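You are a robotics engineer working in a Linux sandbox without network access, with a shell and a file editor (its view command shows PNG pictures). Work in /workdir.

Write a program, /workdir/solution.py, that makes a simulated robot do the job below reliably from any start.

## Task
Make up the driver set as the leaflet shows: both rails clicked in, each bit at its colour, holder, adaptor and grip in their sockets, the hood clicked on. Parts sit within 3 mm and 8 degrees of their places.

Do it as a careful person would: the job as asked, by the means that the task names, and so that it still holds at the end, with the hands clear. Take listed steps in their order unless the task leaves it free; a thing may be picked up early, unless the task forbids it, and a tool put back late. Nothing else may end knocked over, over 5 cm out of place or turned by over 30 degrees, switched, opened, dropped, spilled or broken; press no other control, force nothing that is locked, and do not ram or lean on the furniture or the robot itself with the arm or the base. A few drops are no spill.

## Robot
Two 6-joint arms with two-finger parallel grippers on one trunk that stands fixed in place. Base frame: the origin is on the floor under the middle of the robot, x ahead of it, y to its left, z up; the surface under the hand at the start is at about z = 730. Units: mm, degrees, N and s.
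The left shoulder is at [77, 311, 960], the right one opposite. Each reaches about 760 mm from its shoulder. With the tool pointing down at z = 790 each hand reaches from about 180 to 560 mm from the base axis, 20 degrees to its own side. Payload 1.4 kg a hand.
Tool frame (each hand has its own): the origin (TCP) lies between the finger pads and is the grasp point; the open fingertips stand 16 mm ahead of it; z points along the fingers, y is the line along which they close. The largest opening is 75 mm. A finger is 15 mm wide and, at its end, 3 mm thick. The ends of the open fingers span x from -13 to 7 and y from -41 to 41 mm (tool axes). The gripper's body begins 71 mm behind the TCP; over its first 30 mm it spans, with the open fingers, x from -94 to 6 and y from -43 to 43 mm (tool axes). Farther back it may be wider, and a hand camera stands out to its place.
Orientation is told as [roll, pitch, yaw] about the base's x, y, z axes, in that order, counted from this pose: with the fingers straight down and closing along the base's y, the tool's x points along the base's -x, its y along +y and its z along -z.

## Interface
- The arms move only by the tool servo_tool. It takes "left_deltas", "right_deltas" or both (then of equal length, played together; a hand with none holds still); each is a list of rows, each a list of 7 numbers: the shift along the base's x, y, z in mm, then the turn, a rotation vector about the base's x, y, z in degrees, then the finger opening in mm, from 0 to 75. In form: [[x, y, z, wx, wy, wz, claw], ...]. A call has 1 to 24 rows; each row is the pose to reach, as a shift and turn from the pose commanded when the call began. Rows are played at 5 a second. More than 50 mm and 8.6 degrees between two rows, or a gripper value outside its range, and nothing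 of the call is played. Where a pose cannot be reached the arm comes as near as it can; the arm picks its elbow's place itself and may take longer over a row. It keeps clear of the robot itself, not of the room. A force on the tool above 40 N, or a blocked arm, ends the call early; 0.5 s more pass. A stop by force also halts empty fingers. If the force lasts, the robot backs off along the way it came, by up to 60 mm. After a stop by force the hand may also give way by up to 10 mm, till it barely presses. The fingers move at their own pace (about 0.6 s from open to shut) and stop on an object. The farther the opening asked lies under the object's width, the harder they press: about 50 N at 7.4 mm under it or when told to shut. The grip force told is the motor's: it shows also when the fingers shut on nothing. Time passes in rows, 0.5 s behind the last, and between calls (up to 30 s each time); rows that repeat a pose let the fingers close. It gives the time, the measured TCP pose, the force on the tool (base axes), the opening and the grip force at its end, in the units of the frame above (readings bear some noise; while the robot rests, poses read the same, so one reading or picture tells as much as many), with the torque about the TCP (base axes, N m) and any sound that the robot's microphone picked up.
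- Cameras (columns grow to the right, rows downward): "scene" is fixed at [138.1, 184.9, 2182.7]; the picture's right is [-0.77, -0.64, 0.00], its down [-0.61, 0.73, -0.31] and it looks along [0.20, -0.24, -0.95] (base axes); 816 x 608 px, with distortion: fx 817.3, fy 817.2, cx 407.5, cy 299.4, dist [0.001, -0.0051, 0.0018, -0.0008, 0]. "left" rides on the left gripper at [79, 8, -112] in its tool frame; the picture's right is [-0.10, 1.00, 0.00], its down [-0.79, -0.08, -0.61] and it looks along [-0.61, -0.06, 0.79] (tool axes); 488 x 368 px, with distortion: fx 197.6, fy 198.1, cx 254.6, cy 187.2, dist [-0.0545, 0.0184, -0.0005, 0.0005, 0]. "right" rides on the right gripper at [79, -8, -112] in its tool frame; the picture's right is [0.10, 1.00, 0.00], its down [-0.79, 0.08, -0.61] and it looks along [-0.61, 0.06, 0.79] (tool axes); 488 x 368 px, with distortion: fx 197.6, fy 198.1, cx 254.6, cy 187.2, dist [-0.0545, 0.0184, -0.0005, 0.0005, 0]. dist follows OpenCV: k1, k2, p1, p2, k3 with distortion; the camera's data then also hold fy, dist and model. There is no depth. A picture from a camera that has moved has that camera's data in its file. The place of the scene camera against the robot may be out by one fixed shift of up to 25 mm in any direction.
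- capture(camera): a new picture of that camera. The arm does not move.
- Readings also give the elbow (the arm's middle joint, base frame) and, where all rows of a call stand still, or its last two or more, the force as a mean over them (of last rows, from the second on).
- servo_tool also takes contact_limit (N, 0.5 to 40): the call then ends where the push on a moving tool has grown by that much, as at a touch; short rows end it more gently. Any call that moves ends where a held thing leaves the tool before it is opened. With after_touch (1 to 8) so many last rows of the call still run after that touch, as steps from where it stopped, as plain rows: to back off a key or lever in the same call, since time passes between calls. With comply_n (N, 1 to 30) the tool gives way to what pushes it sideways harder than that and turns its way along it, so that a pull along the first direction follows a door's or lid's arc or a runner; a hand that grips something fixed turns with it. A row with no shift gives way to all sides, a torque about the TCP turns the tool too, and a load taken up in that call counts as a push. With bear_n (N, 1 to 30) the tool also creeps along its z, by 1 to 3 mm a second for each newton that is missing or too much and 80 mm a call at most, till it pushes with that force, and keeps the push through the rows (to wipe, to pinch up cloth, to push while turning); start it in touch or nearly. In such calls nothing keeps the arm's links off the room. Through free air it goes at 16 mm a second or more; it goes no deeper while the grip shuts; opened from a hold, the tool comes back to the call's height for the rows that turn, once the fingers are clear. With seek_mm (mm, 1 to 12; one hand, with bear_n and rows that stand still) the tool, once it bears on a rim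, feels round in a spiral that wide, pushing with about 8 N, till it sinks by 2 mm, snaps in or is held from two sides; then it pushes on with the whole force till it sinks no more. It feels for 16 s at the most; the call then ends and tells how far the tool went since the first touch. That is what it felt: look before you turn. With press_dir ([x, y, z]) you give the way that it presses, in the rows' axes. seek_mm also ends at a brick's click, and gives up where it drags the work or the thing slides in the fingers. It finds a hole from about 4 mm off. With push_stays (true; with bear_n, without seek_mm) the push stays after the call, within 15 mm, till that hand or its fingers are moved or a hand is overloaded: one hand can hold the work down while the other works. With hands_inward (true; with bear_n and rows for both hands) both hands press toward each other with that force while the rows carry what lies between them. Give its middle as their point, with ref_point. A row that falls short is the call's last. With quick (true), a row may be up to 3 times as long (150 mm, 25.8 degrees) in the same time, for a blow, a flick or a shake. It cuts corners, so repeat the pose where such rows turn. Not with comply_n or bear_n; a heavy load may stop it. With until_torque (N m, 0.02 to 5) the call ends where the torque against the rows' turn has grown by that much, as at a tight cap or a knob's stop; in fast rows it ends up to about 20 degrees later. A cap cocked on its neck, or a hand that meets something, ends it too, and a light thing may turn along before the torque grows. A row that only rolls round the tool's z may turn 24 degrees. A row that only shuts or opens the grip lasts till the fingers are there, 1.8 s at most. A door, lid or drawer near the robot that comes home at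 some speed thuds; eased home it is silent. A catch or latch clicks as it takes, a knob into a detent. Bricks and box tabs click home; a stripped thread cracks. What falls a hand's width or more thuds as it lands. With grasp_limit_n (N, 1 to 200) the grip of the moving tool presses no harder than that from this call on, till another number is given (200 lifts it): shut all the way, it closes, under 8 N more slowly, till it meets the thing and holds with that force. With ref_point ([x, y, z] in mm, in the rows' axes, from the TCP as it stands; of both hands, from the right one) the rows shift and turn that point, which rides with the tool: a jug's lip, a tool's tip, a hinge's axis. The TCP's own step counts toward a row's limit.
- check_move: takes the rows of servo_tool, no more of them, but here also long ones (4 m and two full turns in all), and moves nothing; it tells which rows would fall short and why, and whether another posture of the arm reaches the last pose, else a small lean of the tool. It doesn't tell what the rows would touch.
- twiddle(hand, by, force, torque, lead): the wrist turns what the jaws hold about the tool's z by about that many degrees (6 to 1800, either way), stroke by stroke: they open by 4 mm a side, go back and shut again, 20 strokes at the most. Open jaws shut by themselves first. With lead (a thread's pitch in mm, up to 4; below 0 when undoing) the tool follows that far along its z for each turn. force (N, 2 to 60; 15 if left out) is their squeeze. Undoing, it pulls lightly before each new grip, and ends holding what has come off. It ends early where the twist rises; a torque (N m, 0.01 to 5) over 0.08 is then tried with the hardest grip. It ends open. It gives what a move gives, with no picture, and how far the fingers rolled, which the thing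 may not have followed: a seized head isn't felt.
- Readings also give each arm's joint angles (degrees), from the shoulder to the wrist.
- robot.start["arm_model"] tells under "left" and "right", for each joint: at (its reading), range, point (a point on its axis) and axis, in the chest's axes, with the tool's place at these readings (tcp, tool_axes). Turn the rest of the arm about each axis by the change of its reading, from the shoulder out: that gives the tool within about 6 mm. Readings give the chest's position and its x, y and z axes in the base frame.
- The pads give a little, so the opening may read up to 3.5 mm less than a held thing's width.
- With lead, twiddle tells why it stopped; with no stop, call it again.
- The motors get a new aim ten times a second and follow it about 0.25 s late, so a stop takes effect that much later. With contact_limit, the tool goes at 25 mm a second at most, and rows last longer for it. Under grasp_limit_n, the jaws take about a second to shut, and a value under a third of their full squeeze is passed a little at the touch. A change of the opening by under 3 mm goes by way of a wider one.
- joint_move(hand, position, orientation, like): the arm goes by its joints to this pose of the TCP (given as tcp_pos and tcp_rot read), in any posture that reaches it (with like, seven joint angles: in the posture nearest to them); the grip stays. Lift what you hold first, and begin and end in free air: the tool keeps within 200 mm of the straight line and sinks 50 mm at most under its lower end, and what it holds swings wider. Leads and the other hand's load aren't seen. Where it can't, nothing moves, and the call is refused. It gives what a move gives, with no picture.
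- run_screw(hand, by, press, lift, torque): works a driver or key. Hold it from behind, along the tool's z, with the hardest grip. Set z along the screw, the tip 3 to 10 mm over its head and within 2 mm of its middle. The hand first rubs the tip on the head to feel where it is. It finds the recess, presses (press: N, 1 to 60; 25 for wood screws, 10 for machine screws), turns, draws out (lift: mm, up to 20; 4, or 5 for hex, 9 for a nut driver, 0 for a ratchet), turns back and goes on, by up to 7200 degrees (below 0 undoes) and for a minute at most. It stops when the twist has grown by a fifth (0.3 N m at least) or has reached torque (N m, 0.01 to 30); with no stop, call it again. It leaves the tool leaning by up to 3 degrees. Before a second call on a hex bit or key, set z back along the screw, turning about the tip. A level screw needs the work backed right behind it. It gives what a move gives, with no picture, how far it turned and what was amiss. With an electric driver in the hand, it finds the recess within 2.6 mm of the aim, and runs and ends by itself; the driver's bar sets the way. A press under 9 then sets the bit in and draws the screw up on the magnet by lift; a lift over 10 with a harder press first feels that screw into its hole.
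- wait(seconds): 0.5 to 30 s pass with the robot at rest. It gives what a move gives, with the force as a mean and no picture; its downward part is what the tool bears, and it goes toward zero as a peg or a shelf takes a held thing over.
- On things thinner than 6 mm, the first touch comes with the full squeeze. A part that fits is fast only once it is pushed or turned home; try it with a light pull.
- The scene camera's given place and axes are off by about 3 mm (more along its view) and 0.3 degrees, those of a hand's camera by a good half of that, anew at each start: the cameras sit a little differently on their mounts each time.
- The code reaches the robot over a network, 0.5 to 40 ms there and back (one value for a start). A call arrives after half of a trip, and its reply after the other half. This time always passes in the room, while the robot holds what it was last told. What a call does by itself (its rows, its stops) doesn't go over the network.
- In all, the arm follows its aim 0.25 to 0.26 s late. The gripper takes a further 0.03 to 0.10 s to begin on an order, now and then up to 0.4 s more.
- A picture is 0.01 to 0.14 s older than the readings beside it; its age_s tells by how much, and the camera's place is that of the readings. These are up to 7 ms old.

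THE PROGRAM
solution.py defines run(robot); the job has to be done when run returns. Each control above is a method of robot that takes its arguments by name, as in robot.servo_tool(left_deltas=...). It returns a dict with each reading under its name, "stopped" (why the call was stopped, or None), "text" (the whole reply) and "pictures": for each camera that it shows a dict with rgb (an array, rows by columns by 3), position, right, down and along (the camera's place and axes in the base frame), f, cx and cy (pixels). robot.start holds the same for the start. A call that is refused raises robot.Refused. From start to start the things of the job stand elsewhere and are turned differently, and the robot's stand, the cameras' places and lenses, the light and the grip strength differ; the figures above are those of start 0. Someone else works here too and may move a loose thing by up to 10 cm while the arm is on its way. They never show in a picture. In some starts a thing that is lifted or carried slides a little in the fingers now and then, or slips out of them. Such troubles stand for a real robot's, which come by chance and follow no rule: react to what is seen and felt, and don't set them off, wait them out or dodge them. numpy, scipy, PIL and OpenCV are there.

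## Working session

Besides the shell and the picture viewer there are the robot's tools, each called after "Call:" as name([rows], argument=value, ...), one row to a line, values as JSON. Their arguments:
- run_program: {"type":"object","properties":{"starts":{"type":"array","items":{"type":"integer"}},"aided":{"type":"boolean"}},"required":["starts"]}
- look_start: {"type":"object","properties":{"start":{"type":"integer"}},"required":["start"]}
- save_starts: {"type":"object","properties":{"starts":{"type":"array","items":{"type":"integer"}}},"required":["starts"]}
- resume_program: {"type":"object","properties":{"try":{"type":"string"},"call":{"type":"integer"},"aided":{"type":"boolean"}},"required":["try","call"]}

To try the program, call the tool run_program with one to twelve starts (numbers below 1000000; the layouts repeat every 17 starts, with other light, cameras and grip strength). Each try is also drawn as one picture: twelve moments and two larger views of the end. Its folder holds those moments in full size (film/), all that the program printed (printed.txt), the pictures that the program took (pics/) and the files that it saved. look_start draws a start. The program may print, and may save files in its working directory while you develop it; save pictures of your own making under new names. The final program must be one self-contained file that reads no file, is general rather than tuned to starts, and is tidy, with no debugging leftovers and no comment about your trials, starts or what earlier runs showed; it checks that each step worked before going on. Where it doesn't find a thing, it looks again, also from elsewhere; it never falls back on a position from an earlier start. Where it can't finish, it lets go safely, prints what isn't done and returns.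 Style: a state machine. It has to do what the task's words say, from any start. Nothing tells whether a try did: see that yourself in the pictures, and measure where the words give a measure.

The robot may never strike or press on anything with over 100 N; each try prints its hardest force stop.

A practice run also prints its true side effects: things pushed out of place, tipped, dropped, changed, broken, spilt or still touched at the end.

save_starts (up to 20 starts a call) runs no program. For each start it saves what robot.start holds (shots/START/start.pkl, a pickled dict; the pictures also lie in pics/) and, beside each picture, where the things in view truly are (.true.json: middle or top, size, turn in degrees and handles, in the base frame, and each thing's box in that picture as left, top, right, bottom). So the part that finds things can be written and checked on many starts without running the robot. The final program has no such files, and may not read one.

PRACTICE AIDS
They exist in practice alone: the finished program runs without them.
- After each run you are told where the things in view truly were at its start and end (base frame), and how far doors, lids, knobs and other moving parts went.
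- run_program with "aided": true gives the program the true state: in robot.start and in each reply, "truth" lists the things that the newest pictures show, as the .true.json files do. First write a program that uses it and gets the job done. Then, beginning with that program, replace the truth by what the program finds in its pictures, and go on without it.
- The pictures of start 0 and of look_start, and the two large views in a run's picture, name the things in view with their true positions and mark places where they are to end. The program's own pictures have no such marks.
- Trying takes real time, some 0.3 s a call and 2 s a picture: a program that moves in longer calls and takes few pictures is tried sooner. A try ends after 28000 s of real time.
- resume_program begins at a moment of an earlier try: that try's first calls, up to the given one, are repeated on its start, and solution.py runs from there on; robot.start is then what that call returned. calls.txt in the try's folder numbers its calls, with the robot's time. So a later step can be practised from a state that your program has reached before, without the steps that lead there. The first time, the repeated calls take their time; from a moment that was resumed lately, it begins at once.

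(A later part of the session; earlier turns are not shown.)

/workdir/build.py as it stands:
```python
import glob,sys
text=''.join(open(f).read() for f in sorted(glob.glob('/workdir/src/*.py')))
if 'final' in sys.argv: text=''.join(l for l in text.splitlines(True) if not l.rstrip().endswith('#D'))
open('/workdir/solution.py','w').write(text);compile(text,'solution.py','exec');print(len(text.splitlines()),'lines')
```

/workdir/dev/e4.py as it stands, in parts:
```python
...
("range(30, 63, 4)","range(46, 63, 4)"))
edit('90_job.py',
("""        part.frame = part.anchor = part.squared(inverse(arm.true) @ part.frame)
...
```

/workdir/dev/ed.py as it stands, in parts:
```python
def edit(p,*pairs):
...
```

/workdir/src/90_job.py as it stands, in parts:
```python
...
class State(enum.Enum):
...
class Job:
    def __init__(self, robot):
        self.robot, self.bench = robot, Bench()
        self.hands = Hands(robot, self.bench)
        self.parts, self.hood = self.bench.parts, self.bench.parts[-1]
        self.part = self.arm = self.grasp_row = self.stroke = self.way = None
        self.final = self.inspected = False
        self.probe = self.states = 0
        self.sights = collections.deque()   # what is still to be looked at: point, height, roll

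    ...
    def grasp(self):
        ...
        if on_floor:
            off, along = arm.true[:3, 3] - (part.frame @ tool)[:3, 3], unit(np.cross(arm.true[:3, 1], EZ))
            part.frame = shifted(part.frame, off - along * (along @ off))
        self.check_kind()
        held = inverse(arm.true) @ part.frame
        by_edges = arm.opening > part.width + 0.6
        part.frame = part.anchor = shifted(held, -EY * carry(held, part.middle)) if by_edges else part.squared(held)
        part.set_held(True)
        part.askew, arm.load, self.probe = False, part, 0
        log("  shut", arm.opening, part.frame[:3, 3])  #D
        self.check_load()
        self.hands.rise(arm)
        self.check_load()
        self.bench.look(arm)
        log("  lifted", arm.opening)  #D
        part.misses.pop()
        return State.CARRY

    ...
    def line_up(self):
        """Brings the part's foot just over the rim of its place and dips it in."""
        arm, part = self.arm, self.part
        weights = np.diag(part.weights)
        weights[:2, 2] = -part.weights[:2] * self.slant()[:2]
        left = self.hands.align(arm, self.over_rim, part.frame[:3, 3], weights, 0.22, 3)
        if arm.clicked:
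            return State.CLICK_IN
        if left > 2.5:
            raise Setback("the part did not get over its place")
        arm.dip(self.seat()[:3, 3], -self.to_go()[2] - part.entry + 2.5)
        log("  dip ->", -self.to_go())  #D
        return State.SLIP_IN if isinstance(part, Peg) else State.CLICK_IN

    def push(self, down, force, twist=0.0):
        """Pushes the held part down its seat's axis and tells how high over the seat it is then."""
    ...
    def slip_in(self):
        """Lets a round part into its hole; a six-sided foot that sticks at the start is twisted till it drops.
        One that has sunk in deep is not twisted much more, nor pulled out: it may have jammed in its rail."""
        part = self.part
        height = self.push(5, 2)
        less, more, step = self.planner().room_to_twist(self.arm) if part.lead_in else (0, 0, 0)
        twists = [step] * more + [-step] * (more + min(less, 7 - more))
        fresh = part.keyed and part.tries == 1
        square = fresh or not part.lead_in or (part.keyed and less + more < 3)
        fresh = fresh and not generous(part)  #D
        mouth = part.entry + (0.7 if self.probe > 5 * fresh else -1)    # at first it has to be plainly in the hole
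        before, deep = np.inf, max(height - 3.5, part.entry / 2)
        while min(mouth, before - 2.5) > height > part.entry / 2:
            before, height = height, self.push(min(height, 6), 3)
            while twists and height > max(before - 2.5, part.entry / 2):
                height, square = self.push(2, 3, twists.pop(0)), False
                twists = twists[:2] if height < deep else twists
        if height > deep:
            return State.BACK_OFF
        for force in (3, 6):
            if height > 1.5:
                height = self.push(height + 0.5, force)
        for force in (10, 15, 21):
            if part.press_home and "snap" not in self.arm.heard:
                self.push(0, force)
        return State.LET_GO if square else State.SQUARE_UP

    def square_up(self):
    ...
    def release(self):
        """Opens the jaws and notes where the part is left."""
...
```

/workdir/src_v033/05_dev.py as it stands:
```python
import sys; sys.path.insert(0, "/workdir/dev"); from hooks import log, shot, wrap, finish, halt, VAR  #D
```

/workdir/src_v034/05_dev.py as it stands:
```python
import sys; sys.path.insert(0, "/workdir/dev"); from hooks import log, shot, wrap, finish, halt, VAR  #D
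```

```bash
cd /workdir; cat src/50_arm.py; cat src/80_hands.py
```

```text
# ---------------------------------------------------------------------------------------------
# One arm. "tool" is the pose that the motors tell, "true" the pose that the pictures have shown.
# ---------------------------------------------------------------------------------------------

LAG = np.array([0.27, 1.42, 0.72, 0.68, 0.72, 0.68])        # how far friction holds each joint back
DROOP = np.array([0.0, 0.2, 0.05, 0.0, 0.0, 0.0])           # where in that band gravity leaves it
TRAIL = np.array([0.0, 0.0, 0.0, 0.5, 0.5, 0.5])            # by how many rows the wrist is later than the arm
STICTION = np.array([0.5, 0.6, 0.35, 0.2, 0.1, 0.1])        # what a tap needs beyond the lag to move a joint
TAP_GAIN = np.array([2.0, 1.5, 2.0, 2.5, 3.3, 3.3])         # and beyond that for each degree of the step
JERK = np.array([0.11, 0.15, 0.2, 0.08, 0.05, 0.05])        # how uncertain that step is
SPRING = np.array([70.0, 70.0, 70.0, 10.0, 10.0, 10.0])     # the joints' stiffness, N m per radian
WIDE_OPEN, FULL_SQUEEZE, SLIPPING_SQUEEZE, LIGHT_SQUEEZE = 75.0, 200, 1, 2
Pace = collections.namedtuple("Pace", "most gather shed")   # a row's length, and how fast that grows and shrinks
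CROSSING, RISING, SINKING, CREEPING = Pace(1, 0.4, 0.16), Pace(0.6, 0.045, 0.3), Pace(0.6, 0.2, 0.035), Pace(0.07, 0, 0)


class Setback(Exception):
    """A step did not go as planned."""


class Sag:
    """Learns from pictures how far the hand truly is from its readings, posture by posture."""

    STEADY = np.array([0.8, 1.0, 1.2, 2.0, 1.8, 1.8]) ** 2
    CHANGING = np.array([0.25, 0.5, 0.6, 0.9, 0.7, 0.5]) ** 2
    SLACK = np.array([0.15, 0.1, 0.1, 0.2, 0.1, 0.1]) ** 2
    SHIFT = np.diag([12.0, 12.0, 4.0, 0.0, 0.0, 0.0]) ** 2
    FRAME = np.diag([3.0, 3.0, 3.0, 0.3, 0.3, 0.3]) ** 2
    SPAN = np.array([45.0, 35.0, 45.0, 45.0, 40.0, 70.0])

    def __init__(self, chain):
        self.chain = chain
        self.travel = 0.0
        self.looks = []
        self.shift = np.zeros(3)            # the part of the error that no posture changes

    def site(self, angles, travel):
        return angles[None], self.chain.rates(angles)[None], np.array([travel])

    def likeness(self, these, those):
        (qa, ja, ta), (qb, jb, tb) = these, those
        near = np.exp(-0.5 * np.sum(((qa[:, None] - qb) / self.SPAN) ** 2, axis=2))[..., None]
        recent = np.exp(-np.abs(ta[:, None] - tb) / 4.0)[..., None]
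        joints = self.STEADY + near * self.CHANGING + recent * self.SLACK
        blocks = np.einsum("aij,abj,bkj->aibk", ja, joints, jb)
        blocks += (0.5 + 0.5 * near[:, None]) * self.FRAME[None, :, None, :] + self.SHIFT[None, :, None, :]
        return blocks.reshape(6 * len(qa), 6 * len(qb))

    def learn(self, angles, error, spread):
        if len(self.looks) >= 45:
            older = self.sites[0][:-3] / self.SPAN
            gaps = np.linalg.norm(older[:, None] - older, axis=2) + 99 * np.tri(len(older))
            del self.looks[gaps.min(1).argmin()]
        self.looks.append((self.site(angles, self.travel), error, spread))
        sites, errors, spreads = zip(*self.looks)
        self.sites = [np.concatenate(column) for column in zip(*sites)]
        self.inverse = np.linalg.inv(self.likeness(self.sites, self.sites) + block_diag(*spreads))
        self.weights = self.inverse @ np.concatenate(errors)
        self.shift = ((self.SHIFT + 0.75 * self.FRAME) @ self.weights.reshape(-1, 6).sum(0))[:3]

    def expect(self, angles, travel=0.0):
        """The likely error at these angles, reached after that much more travel, and its covariance."""
        here = self.site(angles, self.travel + travel)
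        own = self.likeness(here, here)
        if not self.looks:
            return np.zeros(6), own
        shared = self.likeness(here, self.sites)
        return shared @ self.weights, own - shared @ self.inverse @ shared.T


class Arm:
    def __init__(self, robot, side):
        self.robot, self.side = robot, side
        self.chain = Chain(robot.start, side)
        self.sag = Sag(self.chain)
        self.angles, self.heard = self.chain.zero, ""
        self.take(robot.start)
        self.command, self.claw = self.angles, min(self.opening, WIDE_OPEN)
        self.bias, self.stickier = np.zeros(6), np.zeros((3, 6))
        self.mount = inverse(self.tool) @ camera_pose(robot.start["pictures"][side])
        self.mount_match, self.adrift, self.parked, self.load = 0.0, False, False, None

    def take(self, reply):
        rot = Rotation.from_euler("xyz", reply[self.side + "_tcp_rot"], degrees=True).as_matrix()
        self.note(pose(reply[self.side + "_tcp_pos"], rot @ TOOL_DOWN),
                  np.array(reply[self.side + "_joint angles"])[JOINTS])
        self.opening = reply[self.side + "_opening"]
        self.heard += str(reply.get("heard", ""))
        self.force = np.array(reply[self.side + "_contact_force"])  #D

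    @property
    def clicked(self):
        """Whether the rail or hood in this hand has clicked in. To lift it then would lift the case."""
        return isinstance(self.load, Block) and "snap" in self.heard

    def note(self, tool, rough):
        """Sharpens the rounded joint angles with the tool's pose."""
        rates = self.chain.rates(rough)
        angles = rough + np.linalg.solve(rates.T @ rates + np.eye(6),
                                         rates.T @ step_between(self.chain.forward(rough), tool))
        self.sag.travel += np.abs(angles - self.angles).max()
        self.angles, self.tool = angles, self.chain.forward(angles)
        self.true = nudged(self.tool, self.sag.expect(angles)[0])

    def solve(self, frames):
        """Rough joint angles for true poses, and the room that they leave."""
        return self.chain.solve(shifted(frames, -self.sag.shift))

    def angles_for(self, frame):
        """The joint readings at which the hand truly has this pose. At the end of the wrist's range it turns away."""
        angles = self.solve(frame)[0]
        for _ in range(4):
            error = self.sag.expect(angles, np.abs(angles - self.angles).max())[0]
            free, bound = self.chain.forward(np.array([angles, angles.clip(self.chain.low + 1, self.chain.high - 1)]))
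            frame = nudged(frame, step_between(free, bound) * (0, 0, 0, 1, 1, 1))
            angles = self.chain.solve(nudged(frame, -error))[0]
        return angles

    def send(self, commands, claws=None, **options):
        """Plays joint commands, with more rows put between any two that lie too far apart."""
        claws = np.broadcast_to(self.claw if claws is None else claws, len(commands)).clip(0, WIDE_OPEN)
        rows = [(self.command, self.claw)]
        for command, claw in zip(np.clip(commands, self.chain.low + 0.3, self.chain.high - 0.3), claws):
            step = step_between(*self.chain.forward(np.array([rows[-1][0], command])))
            count = int(max(length(step[:3]) / 46, length(step[3:]) / 8.0)) + 1
            rows += [(between, float(claw)) for between in np.linspace(rows[-1][0], command, count + 1)[1:]]
        for first in range(1, len(rows), 24):
            some, aim = rows[first:first + 24], self.chain.forward(self.command)
            deltas = [step_between(aim, self.chain.forward(command)).tolist() + [claw] for command, claw in some]
            reply = self.robot.servo_tool(**{self.side + "_deltas": deltas}, **options)
            self.take(reply)
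            self.command, self.claw = some[-1]
            if reply["stopped"]:
                self.command, self.bias, self.adrift = self.angles, np.zeros(6), True
                raise Setback(reply["stopped"])

    def rows_along(self, path, pace):
        """Commands for a path of joint angles: paced, and set ahead of each joint by its friction."""
        path = np.array([self.angles] + list(path))
        frames = self.chain.forward(path)
        steps = np.array([step_between(a, b) for a, b in zip(frames, frames[1:])])
        cost = np.hypot(np.linalg.norm(steps[:, :3], axis=1) / 42, np.linalg.norm(steps[:, 3:], axis=1) / 7.5)
        along, marks = np.r_[0, np.cumsum(cost + 1e-6)], [0]
        while marks[-1] < along[-1]:
            count = np.arange(np.count_nonzero(marks) + 1)
            marks = np.cumsum(np.minimum(pace.most, 0.07 + np.minimum(pace.gather * count, pace.shed * count[::-1])))
        marks = marks * along[-1] / marks[-1]
        wanted = np.array([np.interp(marks, along, column) for column in path.T]).T
        lead, rows = np.clip(self.command - self.bias - self.angles + DROOP, -LAG, LAG), []
        for before, angles, after in zip(np.vstack([path[0], wanted]), wanted, np.vstack([wanted[1:], wanted[-1]])):
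            lead = np.clip(lead + 8 * (angles - before), -LAG, LAG)
            rows.append(angles + lead - DROOP + TRAIL * (after - angles))
        return rows

    def line(self, start, goal):
        """Joint angles along the straight line between two postures."""
        first, last = self.chain.forward(np.array([start, goal]))
        step = step_between(first, last)
        shares = np.linspace(0, 1, int(length(step[:3]) / 10 + length(step[3:]) / 3) + 2)
        return list(self.chain.solve([nudged(first, step * share) for share in shares])[0][1:])

    def move(self, frames, pace, claw=None):
        """Takes the hand along straight lines through these true poses."""
        path = [self.angles]
        for frame in frames:
            path += self.line(path[-1], self.angles_for(frame))
        rows = self.rows_along(path[1:], pace)
        self.bias, self.parked = np.zeros(6), False
        self.send(rows + [rows[-1], 0.3 * rows[-1] + 0.7 * (path[-1] - DROOP)], claw)
        if length(step_between(self.tool, self.chain.forward(path[-1]))[:3]) > 18:
            self.adrift = True
            raise Setback("the hand fell short")

    def tap(self, step):
        """Turns joints by small steps: a short jolt frees each, and for a longer step a pull follows it."""
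        way, size, start = np.sign(step).astype(int), np.abs(step), self.angles
        lag = LAG + self.stickier[way, range(6)]
        rest = np.where(way, start + step - DROOP, self.command)
        jolt = np.where(way, start - DROOP + way * (lag + STICTION + TAP_GAIN * np.minimum(size, 0.35)), rest)
        pull = rest + way * lag * (size > 0.45)
        self.send([jolt] + [pull, pull] * int(size.max() > 0.45) + [rest])
        short = np.clip(size - way * (self.angles - start), -0.3, 0.3)
        self.stickier[way, range(6)] = np.clip(lag - LAG + short, -0.6, 0.9)

    def trim(self, point, wish, weights, near):
        """Makes a small step (shift of a point on the tool, turn) by those joints that can make it most exactly.
        Tells how much of it is left."""
        rates, start = weights @ self.chain.rates(self.angles, point - self.sag.shift), self.angles
        for _ in range(8):
            left, best = weights @ wish - rates @ (self.angles - start), (np.inf, None)
            for chosen in itertools.product((0.0, 1.0), repeat=6):
                some = rates * chosen
                step = np.linalg.solve(some.T @ some + 0.02 * np.eye(6), some.T @ left)
                cost = np.sum((some @ step - left) ** 2) + np.sum((some * JERK) ** 2)
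                best = min(best, (cost, step * (np.abs(step) > 0.03)), key=lambda pair: pair[0])
            if left @ left - best[0] < near ** 2 or self.clicked:
                break
            self.tap(best[1])
        log("  trimmed", weights @ wish - rates @ (self.angles - start))  #D
        return length(weights @ wish - rates @ (self.angles - start))

    def swing(self, point):
        """How a point of the tool moves for a degree of the shoulder alone."""
        return self.chain.rates(self.angles, point - self.sag.shift)[:3, 1]

    def dip(self, point, depth):
        """Lowers a point by the shoulder alone, so that it keeps to its arc however the joints stick."""
        rows = self.rows_along([self.angles - np.eye(6)[1] * depth / self.swing(point)[2]], CREEPING)
        self.send(rows + rows[-1:] * 2)

    def press(self, point, step, force, claw=None):
        """Moves a point of the tool by a step (shift, turn about it) while it pushes down with this force."""
        goal = nudged(pose(point), np.asarray(step, float)) @ pose(-point) @ self.true
        target = self.angles + self.solve(goal)[0] - self.solve(self.true)[0]
        rates = np.degrees(self.chain.rates(self.angles, point - self.sag.shift)[2]) / 1000
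        bias = np.degrees(-force * rates / SPRING)
        rows = self.rows_along(self.line(self.angles, target), CREEPING)
        rows += [rows[-1]] * 2
        shares = np.minimum(np.arange(1, len(rows) + 1) / (len(rows) - 1), 1)[:, None]
        rows, self.bias = rows + self.bias + shares * (bias - self.bias), bias
        self.send(rows, None if claw is None else np.interp(range(len(rows)), (0, len(rows) - 2), (self.claw, claw)))

    def relax(self):
        self.bias = np.zeros(6)
        self.send([self.angles])

    def set_claw(self, claw, squeeze=FULL_SQUEEZE):
        self.send([self.command], claw, grasp_limit_n=squeeze)

    def reset_aim(self, frame):
        """Goes to a pose in free air by a call that makes the commanded pose known again."""
        command = np.clip(self.angles_for(frame), self.chain.low + 2, self.chain.high - 2) - DROOP
        aim = self.chain.forward(command)
        rot = Rotation.from_matrix(aim[:3, :3] @ TOOL_DOWN).as_euler("xyz", degrees=True)
        self.take(self.robot.joint_move(hand=self.side, position=aim[:3, 3].tolist(), orientation=rot.tolist(),
                                        like=np.insert(command, 2, 0).tolist()))
        self.command, self.bias, self.adrift = command, np.zeros(6), False

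    def picture(self):
        """A view from the hand's camera, at the pose that is expected and with the play that this has."""
        reply = self.robot.capture(camera=self.side)
        picture = reply["pictures"][self.side]
        self.heard += str(reply.get("heard", ""))
        view = View(picture, self.true, self.mount)
        view.play = np.linalg.inv(2 * self.sag.expect(self.angles)[1] + np.diag([0.5, 0.5, 0.5, 0.2, 0.2, 0.2]) ** 2)
        return view

    def learn(self, view):
        """Takes in what the picture itself, without the expectation, tells of the hand's pose."""
        weight = np.linalg.inv(view.spread)
        spread = np.linalg.inv(weight - view.play + stiffness([30, 30, 30, 10, 10, 10]))
        error = step_between(self.tool, self.true) + spread @ weight @ step_between(self.true, view.frame)
        self.sag.learn(self.angles, error, spread + np.diag([0.05, 0.05, 0.05, 0.02, 0.02, 0.02]) ** 2)
        self.true = view.frame


# ---------------------------------------------------------------------------------------------
# Moves over the bench. One hand works at a time; the other waits at its own side.
# ---------------------------------------------------------------------------------------------

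LEVEL = 80.0                                # over the board: higher than any part stands
FLOOR_PUSH = 4.0                            # keeps a fingertip on the floor
RUN_IN = 18.0                               # the last stretch to a grasp, which runs between the pads


class Hands:
    def __init__(self, robot, bench):
        self.bench = bench
        self.arms = [Arm(robot, "left"), Arm(robot, "right")]

    def lack(self, arm, tools):
        """How much higher the hand would have to be at each pose to pass over everything with its load."""
        points = hand_at(tools, [WIDE_OPEN if arm.load is None else arm.opening])
        if arm.load is not None:
            points = np.concatenate([points, carry_each(tools @ arm.load.frame, arm.load.shape.cloud)], axis=1)
        ground = self.bench.ground
        floor = np.maximum(ground.grades[(3, *ground.cells(points))], self.bench.top + LEVEL)
        return (floor - points[..., 2]).max(1).clip(0)

    def way_out(self, arm, tool):
        """The poses by which a hand leaves this one for free air, if it isn't there yet."""
        if self.lack(arm, tool[None])[0] < 8:
            return [tool]
        clear = shifted(tool, RUN_IN * (upward(tool) if arm.load is None else EZ))
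        return [clear, shifted(clear, EZ * self.lack(arm, clear[None])[0])]

    def rise(self, arm):
        way = self.way_out(arm, arm.true)
        if len(way) > 1:
            arm.move(way, RISING)

    def descend(self, arm, tool):
        clear, over = (self.way_out(arm, tool) * 2)[:2]
        arm.move([shifted(clear, EZ * max(over[2, 3] - clear[2, 3] - 14, 0)), clear, tool], SINKING)

    def travel(self, arm, tool, claw=None):
        """Takes a hand through free air to above this pose. There its camera is calibrated, if it is not yet."""
        for other in self.arms:
            if other is not arm:
                self.park(other)
        self.cross(arm, self.way_out(arm, tool)[-1], claw)
        if arm.mount_match < 0.7 and arm.load is None:
            self.bench.calibrate(arm)
            if claw != arm.claw:
                arm.set_claw(claw)

    def cross(self, arm, goal, claw):
        self.rise(arm)
        first, last = arm.solve(np.array([arm.true, goal]))[0]
        between = np.linspace(first, last, int(np.abs(last - first).max() / 10) + 3)
        frames = shifted(arm.chain.forward(between), arm.sag.shift)
        lack = self.lack(arm, frames)
        lack = np.maximum(lack[1:-1], 0.6 * np.maximum(lack[2:], lack[:-2]))
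        arm.move(list(shifted(frames[1:-1], np.outer(lack, EZ))) + [goal], CROSSING, claw)

    def park(self, arm):
        if not arm.parked:
            heading = np.copysign(30, arm.chain.shoulder[1])
            place = arm.chain.shoulder * (1, 1, 0) + turn(EZ * heading) @ (270, 0, self.bench.top + 210)
            self.cross(arm, pose(place, tool_axes(heading, 0)), None if arm.load else WIDE_OPEN)
            arm.parked = True

    def look_at(self, point, height=105.0, roll=0.0, aside=0.0):
        """Looks at a point from as steep as can be, or that much aside, with the hand that does so best.
        Tells which it was."""
        options = []
        for arm, lean, beyond in itertools.product(self.arms, (12, 22, 32, 42), (25, -15, -60, -110)):
            heading = azimuth(point - arm.chain.shoulder)
            axes = tool_axes(heading, lean, roll)
            offset = turn(EZ * heading) @ EX * beyond + axes[:, 0] * (aside, aside, 0)
            tool = pose(point + axes[:, 2] * height / axes[2, 2] + offset, axes)
            cost = lean - 0.4 * beyond + 6 * arm.parked + length(point - arm.chain.shoulder) / 15
            options.append((cost + 20 * max(25 - arm.solve(self.way_out(arm, tool)[-1])[1], 0), arm, tool))
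        _, arm, tool = min(options, key=lambda option: option[0])
        self.travel(arm, tool, WIDE_OPEN)
        return arm if self.bench.look(arm) else None

    @staticmethod
    def feel_floor(arm, place):
        """Lowers the hand till a fingertip bears on the floor, and slides it along there to this place."""
        for _ in range(5):
            height = arm.true[2, 3]
            arm.press(arm.true[:3, 3], (0, 0, min(place[2] - height - 1, -2.5), 0, 0, 0), FLOOR_PUSH)
            log("  floor", arm.true[2, 3] - height, arm.true[2, 3] - place[2], arm.force)  #D
            if arm.true[2, 3] > height - 1.5:
                break
        slide = (place - arm.true[:3, 3])[:2]
        if length(slide) > 2:
            arm.press(arm.true[:3, 3], np.r_[slide, 0, 0, 0, 0], FLOOR_PUSH)

    def align(self, arm, goal, point, weights, near, looks):
        """Looks and trims till a point of the tool is where the goal has it. Tells how far off it may still be."""
        for _ in range(looks):
            self.bench.look(arm, survey=False)
            tip, wish = carry(arm.true, point), step_between(arm.true, goal())
            wish[:3] = carry(goal(), point) - tip
            log("  align", wish, length(weights @ wish))  #D
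            left = arm.trim(tip, wish, weights, near)
            if length(weights @ wish) < 5 * near or arm.clicked:
                break
        return left
```

```bash
. /workdir/dev/env.sh; cat > /tmp/e1.py <<'EOF'
from ed import edit
edit('90_job.py',
("        self.final = self.inspected = False\n", "        self.final = self.inspected = self.sunk = False\n"),
("        part.askew, arm.load, self.probe = False, part, 0\n", "        part.askew, arm.load, self.probe, self.sunk = False, part, 0, False\n"),
("""            return State.BACK_OFF
        for force in (3, 6):
            if height > 1.5:
                height = self.push(height + 0.5, force)
        for force in (10, 15, 21):
            if part.press_home and "snap" not in self.arm.heard:
                self.push(0, force)
""", """            return State.BACK_OFF
        self.sunk, press_home, part.press_home = True, part.press_home, False
        for force in (3, 6):
            if height > 1.5:
                height = self.push(height + 0.5, force)
        for force in (9, 13):
            if press_home and "snap" not in self.arm.heard:
                self.push(0, force)
"""),
("""            if arm.clicked:
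                self.release()
""", """            if arm.clicked or (self.sunk and arm.load is not None):     # it would take its rail or the case along
                self.release()
"""))
EOF
python3 /tmp/e1.py; cd /workdir; python3 build.py; cat src/05_dev.py | head -5; ls; ls dev | head -80; ls tries | tail -8; grep -n "press\b" tries/044_start200/printed.txt | head -3
```

```text
2648 lines
import sys; sys.path.insert(0, "/workdir/dev"); from hooks import log, shot, wrap, finish, halt, VAR, aim_bias, generous  #D
build.py
dev
final_v027.py
final_v044.py
pics
runs
shots
solution.py
src
src_v016
src_v021
src_v022
src_v023
src_v024
src_v027
src_v028
src_v029
src_v030
src_v031
src_v032
src_v033
src_v034
start0
v
__pycache__
arm_old.py
base0.py
both.sh
bundle.py
calls.py
chain_old.py
checks.pkl
cr.py
ds.py
e1.py
e2.py
e3.py
e4.py
e5.py
ed.py
env.sh
fake.py
fallen.pkl
fl.py
hooks.py
kin.py
lib.py
limit.txt
mont.py
ov.py
plot.py
pmodel.py
railtop.pkl
rig.py
sheet.py
show.py
show.sh
sm.py
t1.py
t10.py
t100.py
t101.py
t11.py
t12.py
t13.py
t14.py
t15.py
t16.py
t17.py
t18.py
t19.py
t2.py
t20.py
t21.py
t22.py
t23.py
t24.py
t25.py
t26.py
t27.py
t28.py
t29.py
t3.py
t30.py
t31.py
t32.py
t33.py
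t34.py
t35.py
t36.py
t37.py
t38.py
t39.py
t4.py
t40.py
t41.py
t42.py
t43.py
t44.py
t45.py
t46.py
t47.py
t48.py
t49.pyls: cannot access 'tries': No such file or directory
grep: tries/044_start200/printed.txt: No such file or directory
```

```bash
cd /workdir; grep -n "SETBACK\|RELATCH\|RECOVER\|pop\|push 0 \(10\|15\|21\)" tries/046_start189/printed.txt | head -40; cat dev/devtools.py 2>/dev/null | head -120
```

```text
grep: tries/046_start189/printed.txt: No such file or directory
```

```bash
cd /workdir; ls runs | tail -6; grep -n "SETBACK\|RELATCH\|RECOVER\|pop\|push 0 \(10\|15\|21\)" runs/046_start189/printed.txt | head -30 | cut -c1-200; cat dev/hooks.py; grep -h "  press" runs/04[0-3]*/printed.txt | grep snap | awk '{for(i=1;i<=NF;i++) if($i=="press") print $(i+1)}' | sort -n | uniq -c
```

```text
044_start211
045_start206
046_start189
046_start190
046_start192
046_start194
import pickle,os,time,numpy as np
from rig import Rig,Replay,Resumed
VAR=eval(open('/workdir/dev/var.txt').read())
S=dict(out=None,rig=None,shots=None,t0=time.time(),quiet=False)
def fmt(a):
    if isinstance(a,np.ndarray): return '['+' '.join('%.1f'%x if abs(x)>=1.5 else '%.2f'%x for x in a.ravel())+']'
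    if isinstance(a,(float,np.floating)): return '%.2f'%a
    return str(a)
LIMIT=eval(open('/workdir/dev/limit.txt').read())
def halt():
    if S['out'] is None: return False
    r=S['rig'];return S.get('setbacks',0)>=LIMIT['setbacks'] or r.n>LIMIT['calls'] or time.time()-S['t0']>LIMIT['real'] or os.path.exists('/workdir/STOP') or S.get('part')==VAR.get('until',0)
def log(*a):
    if a and a[0]=='SETBACK': S['setbacks']=S.get('setbacks',0)+1
    if a and a[0] in('GRASP','CARRY','LINE_UP','SET_DOWN','RECOVER','CHOOSE'): S['state'],S['part'],S['moves']=a[0],a[1],0
    if a and a[0]=='LET_GO': S['letgo']=a[1]
    if a and a[0]=='  shut': S['state']='LIFT'
    if a and a[0]=='  way': S['state']='CROSS'
    if a and a[0]=='  look' and S.get('state')=='CROSS': S['state']='DOWN'
    if S['quiet']: return
    r=S['rig'];line=('%d '%r.n if r else '')+' '.join(fmt(x) for x in a)
    if S['out']: print(line,file=S['out'],flush=True)
    else: print(line)
def wrap(robot):
    if isinstance(robot,Replay): S['rig']=robot;return robot
    if robot.start.get('t',0)>1 or 'arm_model' not in robot.start: robot=Resumed(robot,*VAR['resume'])
    if VAR.get('drops'): robot=Dropper(robot)
    if VAR.get('pop'): robot=Popper(robot)
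    S['rig']=Rig(robot);S['out']=open('out.txt','w');S['shots']=open('shots.pkl','wb');return S['rig']
def shot(arm,view,bodies,placed):
    if S['out'] or S.get('verbose'): log('  look',arm.side[0],'LOST' if not placed else '','m',view.match,'n',int(view.seen),'a',view.attempt,('held %.2f'%arm.load.match) if arm.load is not None else '',truth(arm,view,bodies))
    if S['shots']:
        pickle.dump(dict(n=S['rig'].n,side=arm.side,frame=view.frame,mount=view.mount,opening=arm.opening,placed=placed,prior=arm.true,fixed=[b.frame for b in bodies[:3]],parts=[(b.name,b.frame,b.on_hand,b.used,b.seen,b.match) for b in bodies[4:]]),S['shots']);S['shots'].flush()
def finish(): log('END cpu %.0f real %.0f'%(time.process_time(),time.time()-S['t0']))

TN={'rail':'bit rail','holder':'silver bit holder','adaptor':'gold socket adaptor','grip':'stubby grip','hood':'clear hood'}
def truth(arm,view,bodies):
    T=getattr(S['rig'],'last',{}).get('truth') or [];p=arm.load
    for t in T:
        if t['name']=='driver set board': S['board']=np.array(t['centre'])-(40,0,2)
    if p is None or 'board' not in S: return ''
    f=view.frame@p.frame;c=f[:3,:3]@p.middle+f[:3,3]-bodies[0].frame[:3,3];c=bodies[0].frame[:3,:3].T@c+S['board']
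    E=[(np.array(t['centre'])-c,t) for t in T if t['name']==TN.get(p.name,p.name.replace(' bit',' collar bit'))]
    if not E: return ''
    e,t=min(E,key=lambda x:np.linalg.norm(x[0]));return 'TRUE-EST '+fmt(e)+' tilt %s/%.0f'%(t.get('tilt',0),np.degrees(np.arccos(min(f[2,2],1))))

class Dropper:
    "lets parts fall on purpose, to try the recovery"
    def __init__(s,robot):
        s.robot=robot;s.start=robot.start;s.Refused=robot.Refused
        r=np.random.default_rng(int(abs(robot.start['pictures']['scene']['rgb'].sum()))+VAR.get('seed',0));s.plan={}
        for n in ['rail']+[c+' bit' for c in 'red orange yellow green blue purple pink white'.split()]+['holder','adaptor','grip','hood']:
            if r.random()<VAR['drops'].get(n,VAR['drops']['bit'] if 'bit' in n else 0): s.plan[n]=(r.choice(['LIFT','CROSS','DOWN'],p=[.25,.35,.4]),r.uniform(.55,1) if n else 0,r.random())
    def __getattr__(s,name):
        if name.startswith('__'): raise AttributeError(name)
        def call(**kw):
            p=s.plan.get(S.get('part'))
            if name=='servo_tool' and p and p[0]==S.get('state'):
                key=list(kw)[0];rows=kw[key];side=key[:-7]
                if len(rows)>=7:
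                    del s.plan[S['part']];k=int((len(rows)-3)*(p[1] if p[0]=='LIFT' else p[2]*(.75 if p[0]=='DOWN' else 1)))
                    w=min(75,(58 if S['part']=='hood' else 20)+14)
                    o=dict(s.robot.servo_tool(**{key:rows[:k+1]+[r[:6]+[w] for r in rows[k+1:k+3]]+[rows[min(k+2,len(rows)-1)][:6]+[c] for c in(w,0,0)]}))
                    o['stopped']='dropped on purpose';log('DROP',S['part'],p[0],np.array(o[side+'_tcp_pos']));return o
            return getattr(s.robot,name)(**kw)
        return call

class Popper:
    "fakes a pop at the letting go of some parts"
    def __init__(s,robot): s.robot=robot;s.start=robot.start;s.Refused=robot.Refused;s.todo=list(VAR['pop'])
    def __getattr__(s,name):
        if name.startswith('__'): raise AttributeError(name)
        def call(**kw):
            o=getattr(s.robot,name)(**kw)
            if S.get('letgo') in s.todo:
                s.todo.remove(S['letgo']);o=dict(o);o['heard']='pop';log('FAKE POP')
            return o
        return call

import zlib
def _rng(part): return np.random.default_rng(zlib.crc32(part.name.encode())+int(S['rig'].start['pictures']['scene']['rgb'][::50,::50].sum()))
def aim_bias(part):
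    if not VAR.get('bias') or part.rail is None: return np.zeros(2)
    r=_rng(part);a=r.uniform(0,6.283);return r.uniform(*VAR['bias'])*np.array([np.cos(a),np.sin(a)])
def generous(part): return bool(VAR.get('bias')) and _rng(part).random(5)[4]<.6
```

```bash
cd /workdir; ls runs/046_start189; grep -n "SETBACK\|RELATCH\|RECOVER\|pop\|POP\|push 0 \(10\|15\|21\)" runs/046_start189/out.txt | head -30 | cut -c1-200;  grep -h "  press" runs/0[34]*/out.txt | grep snap | awk '{for(i=1;i<=NF;i++) if($i=="press") print $(i+1)}' | sort -n | uniq -c; cat dev/rig.py
```

```text
calls.pkl
calls.txt
film
film.png
out.txt
pics
printed.txt
shots.pkl
solution.py
190:170 FAKE POP
194:173 RELATCH orange bit left
257:243   push 0 10 0.00 -> [1.33 -1.16 -0.36 -0.59 -0.38 0.05] [5.3 -2.6 13.0] 
259:245   push 0 15 0.00 -> [1.40 -1.6 -0.78 -0.58 -0.14 0.32] [-3.2 2.9 17.7] 
261:247   push 0 21 0.00 -> [1.20 -1.04 -0.35 -0.15 0.40 0.00] [-3.7 2.4 25.6] 
390:385   push 0 10 0.00 -> [0.38 1.5 -0.21 -0.24 -0.18 -0.11] [2.2 -1.9 8.0] 
391:386 SETBACK stopped in row 3 (left hand): the arm was blocked; the commanded pose is now the measured one
392:386 RECOVER white bit left
413:409   push 0 10 0.00 -> [1.8 1.6 -0.56 0.25 -0.45 0.11] [-3.2 3.3 14.3] 
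414:410 SETBACK stopped in row 4 (left hand): the arm was blocked; the commanded pose is now the measured one
415:410 RECOVER white bit left
447:447   push 0 10 0.00 -> [3.2 2.0 -0.54 0.02 -0.14 9.5] [-1.6 1.10 12.4] 
448:448 SETBACK stopped in row 3 (left hand): the arm was blocked; the commanded pose is now the measured one
449:448 RECOVER white bit left
464:469 RELATCH white bit left
      4 6
     27 10
     52 15
      6 21
# development only: a robot wrapper that logs all calls, and one that plays them back
import pickle,os,time
class Rig:
    def __init__(s,robot):
        s.robot=robot;s.start=robot.start;s.Refused=robot.Refused;s.last=dict(robot.start);s.f=open('calls.pkl','wb');s.n=0
        pickle.dump(('start',{},dict(robot.start)),s.f)
    def __getattr__(s,name):
        if name.startswith('__') or name=='replay': raise AttributeError(name)
        def call(**kw):
            s.n+=1;t0=time.time()
            try: o=getattr(s.robot,name)(**kw)
            except s.Refused as e:
                pickle.dump((name,kw,{'refused':str(e)}),s.f);s.f.flush();raise
            s.last=dict(o);s.last['real']=time.time()-t0;pickle.dump((name,kw,s.last),s.f);s.f.flush();return o
        return call
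def load(p):
    out=[]
    with open(p,'rb') as f:
        while True:
            try: out.append(pickle.load(f))
            except (EOFError,pickle.UnpicklingError): return out
class Halt(BaseException): pass
class Replay:
    replay=True
    class Refused(Exception): pass
    def __init__(s,run,stop=10**9): s.C=load(f'/workdir/runs/{run}/calls.pkl');s.start=s.last=s.C[0][2];s.n=0;s.stop=stop
    def __getattr__(s,name):
        if name.startswith('__'): raise AttributeError(name)
        def call(**kw):
            if s.n>=s.stop or s.n+1>=len(s.C): raise Halt('end at %d'%s.n)
            if s.C[s.n+1][0]!=name: raise Halt('diverged at %d: %s, was %s'%(s.n+1,name,s.C[s.n+1][0]))
            s.n+=1;o=s.last=s.C[s.n][2]
            if 'refused' in o: raise s.Refused(o['refused'])
            return o
        return call
class Resumed:
    "replays the first n calls of a run, then goes live"
    def __init__(s,robot,run,n): s.robot=robot;s.old=Replay(run);s.k=n;s.start=s.old.start;s.Refused=robot.Refused
    def __getattr__(s,name):
        if name.startswith('__'): raise AttributeError(name)
        def call(**kw):
            if s.old.n<s.k:
                try: return getattr(s.old,name)(**kw)
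                except s.old.Refused as e: raise s.Refused(str(e))
            return getattr(s.robot,name)(**kw)
        return call
```

```bash
. /workdir/dev/env.sh; python3 - <<'EOF'
from ed import edit
edit('90_job.py',("        for force in (9, 13):\n","        for force in (10, 15):\n"))
EOF
cd /workdir; python3 build.py; sed -n 245,258p runs/046_start189/out.txt | cut -c1-150; sed -n 236,244p runs/046_start189/calls.txt | cut -c1-120
echo "dict(resume=('046_start189',243),bias=(1.2,2.3),until='holder')" > dev/var.txt; echo "dict(setbacks=4,calls=470,real=420)" > dev/limit.txt
```

```text
2648 lines
225   align [0.89 0.81 -3.1 0.01 -0.03 -0.10] 2.10
231   trimmed [-0.06 0.01 0.32 -0.09 0.12 0.19]
232   look l  m 0.90 n 565 a 0 held 0.54 TRUE-EST [-0.28 -0.36 -0.05] tilt 1/1
232   align [0.52 -0.63 2.7 -0.42 0.45 1.42] 0.82
236   trimmed [-0.02 0.08 0.11 -0.06 0.03 -0.01]
237   dip -> [1.27 0.19 13.7 0.31 -0.02 0.16]
237 SLIP_IN green bit left
239   look l  m 0.88 n 543 a 0 held 0.30 TRUE-EST [0.22 -0.42 -0.01] tilt 0/0
239   push 5 2 0.00 -> [0.91 -1.05 9.2 -0.06 -0.29 -0.08] [-1.00 0.20 2.7] 
241   look l  m 0.88 n 533 a 0 held 0.36 TRUE-EST [-0.06 -0.45 0.52] tilt 0/0
241   push 6 3 0.00 -> [1.05 -1.04 -0.26 -0.42 0.00 -0.18] [3.6 -1.40 5.9] 
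243   look l  m 0.76 n 533 a 0 held 0.43 TRUE-EST [0.20 -0.53 0.60] tilt 1/1
243   push 0 10 0.00 -> [1.33 -1.16 -0.36 -0.59 -0.38 0.05] [5.3 -2.6 13.0] 
245   look l  m 0.60 n 528 a 0 held 0.41 TRUE-EST [0.59 -0.05 1.03] tilt 0/1
236 357.5 s servo_tool
237 359.0 s servo_tool
238 360.4 s servo_tool
239 360.4 s capture
240 362.1 s servo_tool
241 362.1 s capture
242 363.4 s servo_tool
243 363.4 s capture
244 364.9 s servo_tool
```

Call:
resume_program(try="046_start189", call=243, aided=true)

```text
start 189: the program ran to its end; ended at 395 s after 2 calls; force stops 0; side effects: green bit is still touched; picture: runs/047_start189/film.png
truly, at the start (base frame, mm): red collar bit middle [560.0, 230.0, 765.0], turned -90.0 degrees; orange collar bit middle [500.0, 190.0, 765.0], turned -90.0 degrees; yellow collar bit middle [560.0, 150.0, 765.0], turned -90.0 degrees; green collar bit middle [500.0, 270.0, 765.0], turned -90.0 degrees; blue collar bit middle [500.0, 150.0, 765.0], turned -90.0 degrees; purple collar bit middle [560.0, 190.0, 765.0], turned -90.0 degrees; pink collar bit middle [500.0, 230.0, 765.0], turned -90.0 degrees; white collar bit middle [560.0, 270.0, 765.0], turned -90.0 degrees; silver bit holder middle [485.0, -265.0, 767.0], turned -90.0 degrees; gold socket adaptor middle [411.0, -137.0, 752.0], turned 133.0 degrees; stubby grip middle [401.0, -331.0, 755.0], turned -176.0 degrees; bit rail middle [663.0, 7.0, 747.0], turned -8.0 degrees; bit rail middle [622.0, -50.0, 747.0], turned -19.0 degrees; clear hood middle [561.0, -298.0, 770.0], turned -73.0 degrees; driver case middle [520.0, -30.0, 749.0], turned -90.0 degrees; driver set board middle [560.0, -30.0, 742.0], turned -90.0 degrees
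truly, at the end (base frame, mm): red collar bit middle [526.0, 50.0, 773.0], turned -91.0 degrees; orange collar bit middle [526.0, 28.0, 773.0], turned -89.0 degrees; yellow collar bit middle [526.0, 6.0, 773.0], turned -151.0 degrees; green collar bit middle [526.0, -16.0, 773.0], turned -151.0 degrees; white collar bit middle [560.0, 270.0, 765.0], turned -90.0 degrees; silver bit holder middle [485.0, -265.0, 767.0], turned -90.0 degrees; gold socket adaptor middle [411.0, -137.0, 752.0], turned 133.0 degrees; stubby grip middle [401.0, -331.0, 755.0], turned -176.0 degrees; bit rail middle [526.0, -77.0, 753.0], turned -90.0 degrees; bit rail middle [526.0, 17.0, 753.0], turned 90.0 degrees; clear hood middle [561.0, -298.0, 770.0], turned -73.0 degrees; driver case middle [519.0, -30.0, 749.0], turned -90.0 degrees; driver set board middle [560.0, -30.0, 742.0], turned -90.0 degrees; driver set leaflet middle [825.0, -27.0, 863.0], turned -90.0 degrees
Not in place: green bit, blue bit, purple bit, pink bit, white bit, holder, adaptor, grip, hood
```

```bash
cd /workdir; tail -8 runs/047_start189/out.txt | cut -c1-200
```

```text
239   push 5 2 0.00 -> [0.91 -1.05 9.2 -0.06 -0.29 -0.08] [-1.00 0.20 2.7] 
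241   look l  m 0.88 n 533 a 0 held 0.36 TRUE-EST [-0.06 -0.45 0.52] tilt 0/0
241   push 6 3 0.00 -> [1.05 -1.04 -0.26 -0.42 0.00 -0.18] [3.6 -1.40 5.9] 
243   look l  m 0.76 n 533 a 0 held 0.43 TRUE-EST [0.20 -0.53 0.60] tilt 1/1
243   push 0 10 0.00 -> [1.33 -1.16 -0.36 -0.59 -0.38 0.05] [5.3 -2.6 13.0] 
245   look l  m 0.54 n 529 a 0 held 0.33 TRUE-EST [0.57 -0.00 1.36] tilt 0/1
245   push 0 15 0.00 -> [1.6 -1.8 -1.10 -0.71 -0.12 0.48] [-2.9 1.7 17.1] 
245 END cpu 39 real 460
```

```bash
cd /workdir; echo "dict()" > dev/var.txt; echo "dict(setbacks=12,calls=2500,real=3000)" > dev/limit.txt; python3 build.py final; cp -r src src_v035; cp solution.py final_v048.py; grep -n "log(\|shot(\|VAR\|#D\|generous\|aim_bias\|open(\|import " solution.py; awk 'length>120' solution.py | wc -l; python3 -c "import solution; print(solution.run)"; python3 -m pyflakes solution.py 2>&1 | head; diff final_v044.py solution.py
```

```text
2610 lines
8:import collections
9:import copy
10:import enum
11:import functools
12:import itertools
14:import cv2
15:import numpy as np
16:from scipy.linalg import block_diag
17:from scipy.optimize import linprog
18:from scipy.spatial.transform import Rotation
19:from scipy.stats import qmc
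986:    return np.concatenate([np.log(total) / 0.4, colours / total / 0.035], -1)
1850:                steps = np.diff(np.log(view.read(pixels).mean(2) + 10)) * (1, -1, 1, -1, 1, -1)
0
<function run at 0x7fa8f3311d00>
python3.13: No module named pyflakes
2168a2169
>     RELATCH = "see to a catch that has popped open"
2196c2197
<         self.final = self.inspected = False
---
>         self.final = self.inspected = self.sunk = False
2229c2230,2234
<         self.heed_catches()
---
>         heard = "".join(arm.heard for arm in self.hands.arms)
>         for arm in self.hands.arms:
>             arm.heard = ""
>         if "pop" in heard:
>             return State.RELATCH
2243,2251d2247
<     def heed_catches(self):
<         """A catch that has popped open has to be pressed home again: the hood's, or a rail's by its last bit."""
<         if any("pop" in arm.heard for arm in self.hands.arms):
<             last_bits = {part.rail: part for part in self.parts if part.rail is not None}
<             for part in [self.hood] if self.hood.seated else last_bits.values():
<                 part.seated, part.press_home = False, True
<         for arm in self.hands.arms:
<             arm.heard = ""
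< 
2357c2353
<         part.askew, arm.load, self.probe = False, part, 0
---
>         part.askew, arm.load, self.probe, self.sunk = False, part, 0, False
2444c2440,2441
<         """Lets a round part into its hole; a six-sided foot that sticks at the start is twisted till it drops."""
---
>         """Lets a round part into its hole; a six-sided foot that sticks at the start is twisted till it drops.
>         One that has sunk in deep is not twisted much more, nor pulled out: it may have jammed in its rail."""
2449,2451c2446,2450
<         square = not part.lead_in or (part.keyed and (part.tries == 1 or less + more < 3))
<         mouth = part.entry + (0.7 if self.probe else -1)         # at first it has to be plainly in the hole
<         while mouth > height > part.entry / 2:
---
>         fresh = part.keyed and part.tries == 1
>         square = fresh or not part.lead_in or (part.keyed and less + more < 3)
>         mouth = part.entry + (0.7 if self.probe > 5 * fresh else -1)    # at first it has to be plainly in the hole
>         before, deep = np.inf, max(height - 3.5, part.entry / 2)
>         while min(mouth, before - 2.5) > height > part.entry / 2:
2453,2455c2452
<             while height > max(before - 2.5, part.entry / 2):
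<                 if not twists:
<                     return State.BACK_OFF
---
>             while twists and height > max(before - 2.5, part.entry / 2):
2457c2454,2455
<         if height > part.entry / 2:
---
>                 twists = twists[:2] if height < deep else twists
>         if height > deep:
2458a2457
>         self.sunk, press_home, part.press_home = True, part.press_home, False
2462,2463c2461,2462
<         for force in (10, 15, 21):
<             if part.press_home and "snap" not in self.arm.heard:
---
>         for force in (10, 15):
>             if press_home and "snap" not in self.arm.heard:
2551c2550
<             if arm.clicked:
---
>             if arm.clicked or (self.sunk and arm.load is not None):     # it would take its rail or the case along
2565a2565,2580
> 
>     def relatch(self):
>         """Has the hood pressed home again, or each rail by its last bit. A rail that has come out is begun anew."""
>         if self.hood.seated:
>             self.hood.seated = False
>             return State.CHOOSE
>         last_bits = {part.rail: part for part in self.parts if part.rail is not None and part.rail.seated}
>         for bit in last_bits.values():
>             bit.seated, bit.press_home = False, True
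>         for rail in last_bits:
>             arm = self.hands.look_at(rail.centre, 95)
>             if arm and any(told[0] < PRESENT for told in self.bench.check_seats(arm, [rail]).values()):
>                 for part in self.parts:
>                     if part.seated and rail in (part, part.rail):
>                         part.seated = part.found = False
>         return State.CHOOSE
```

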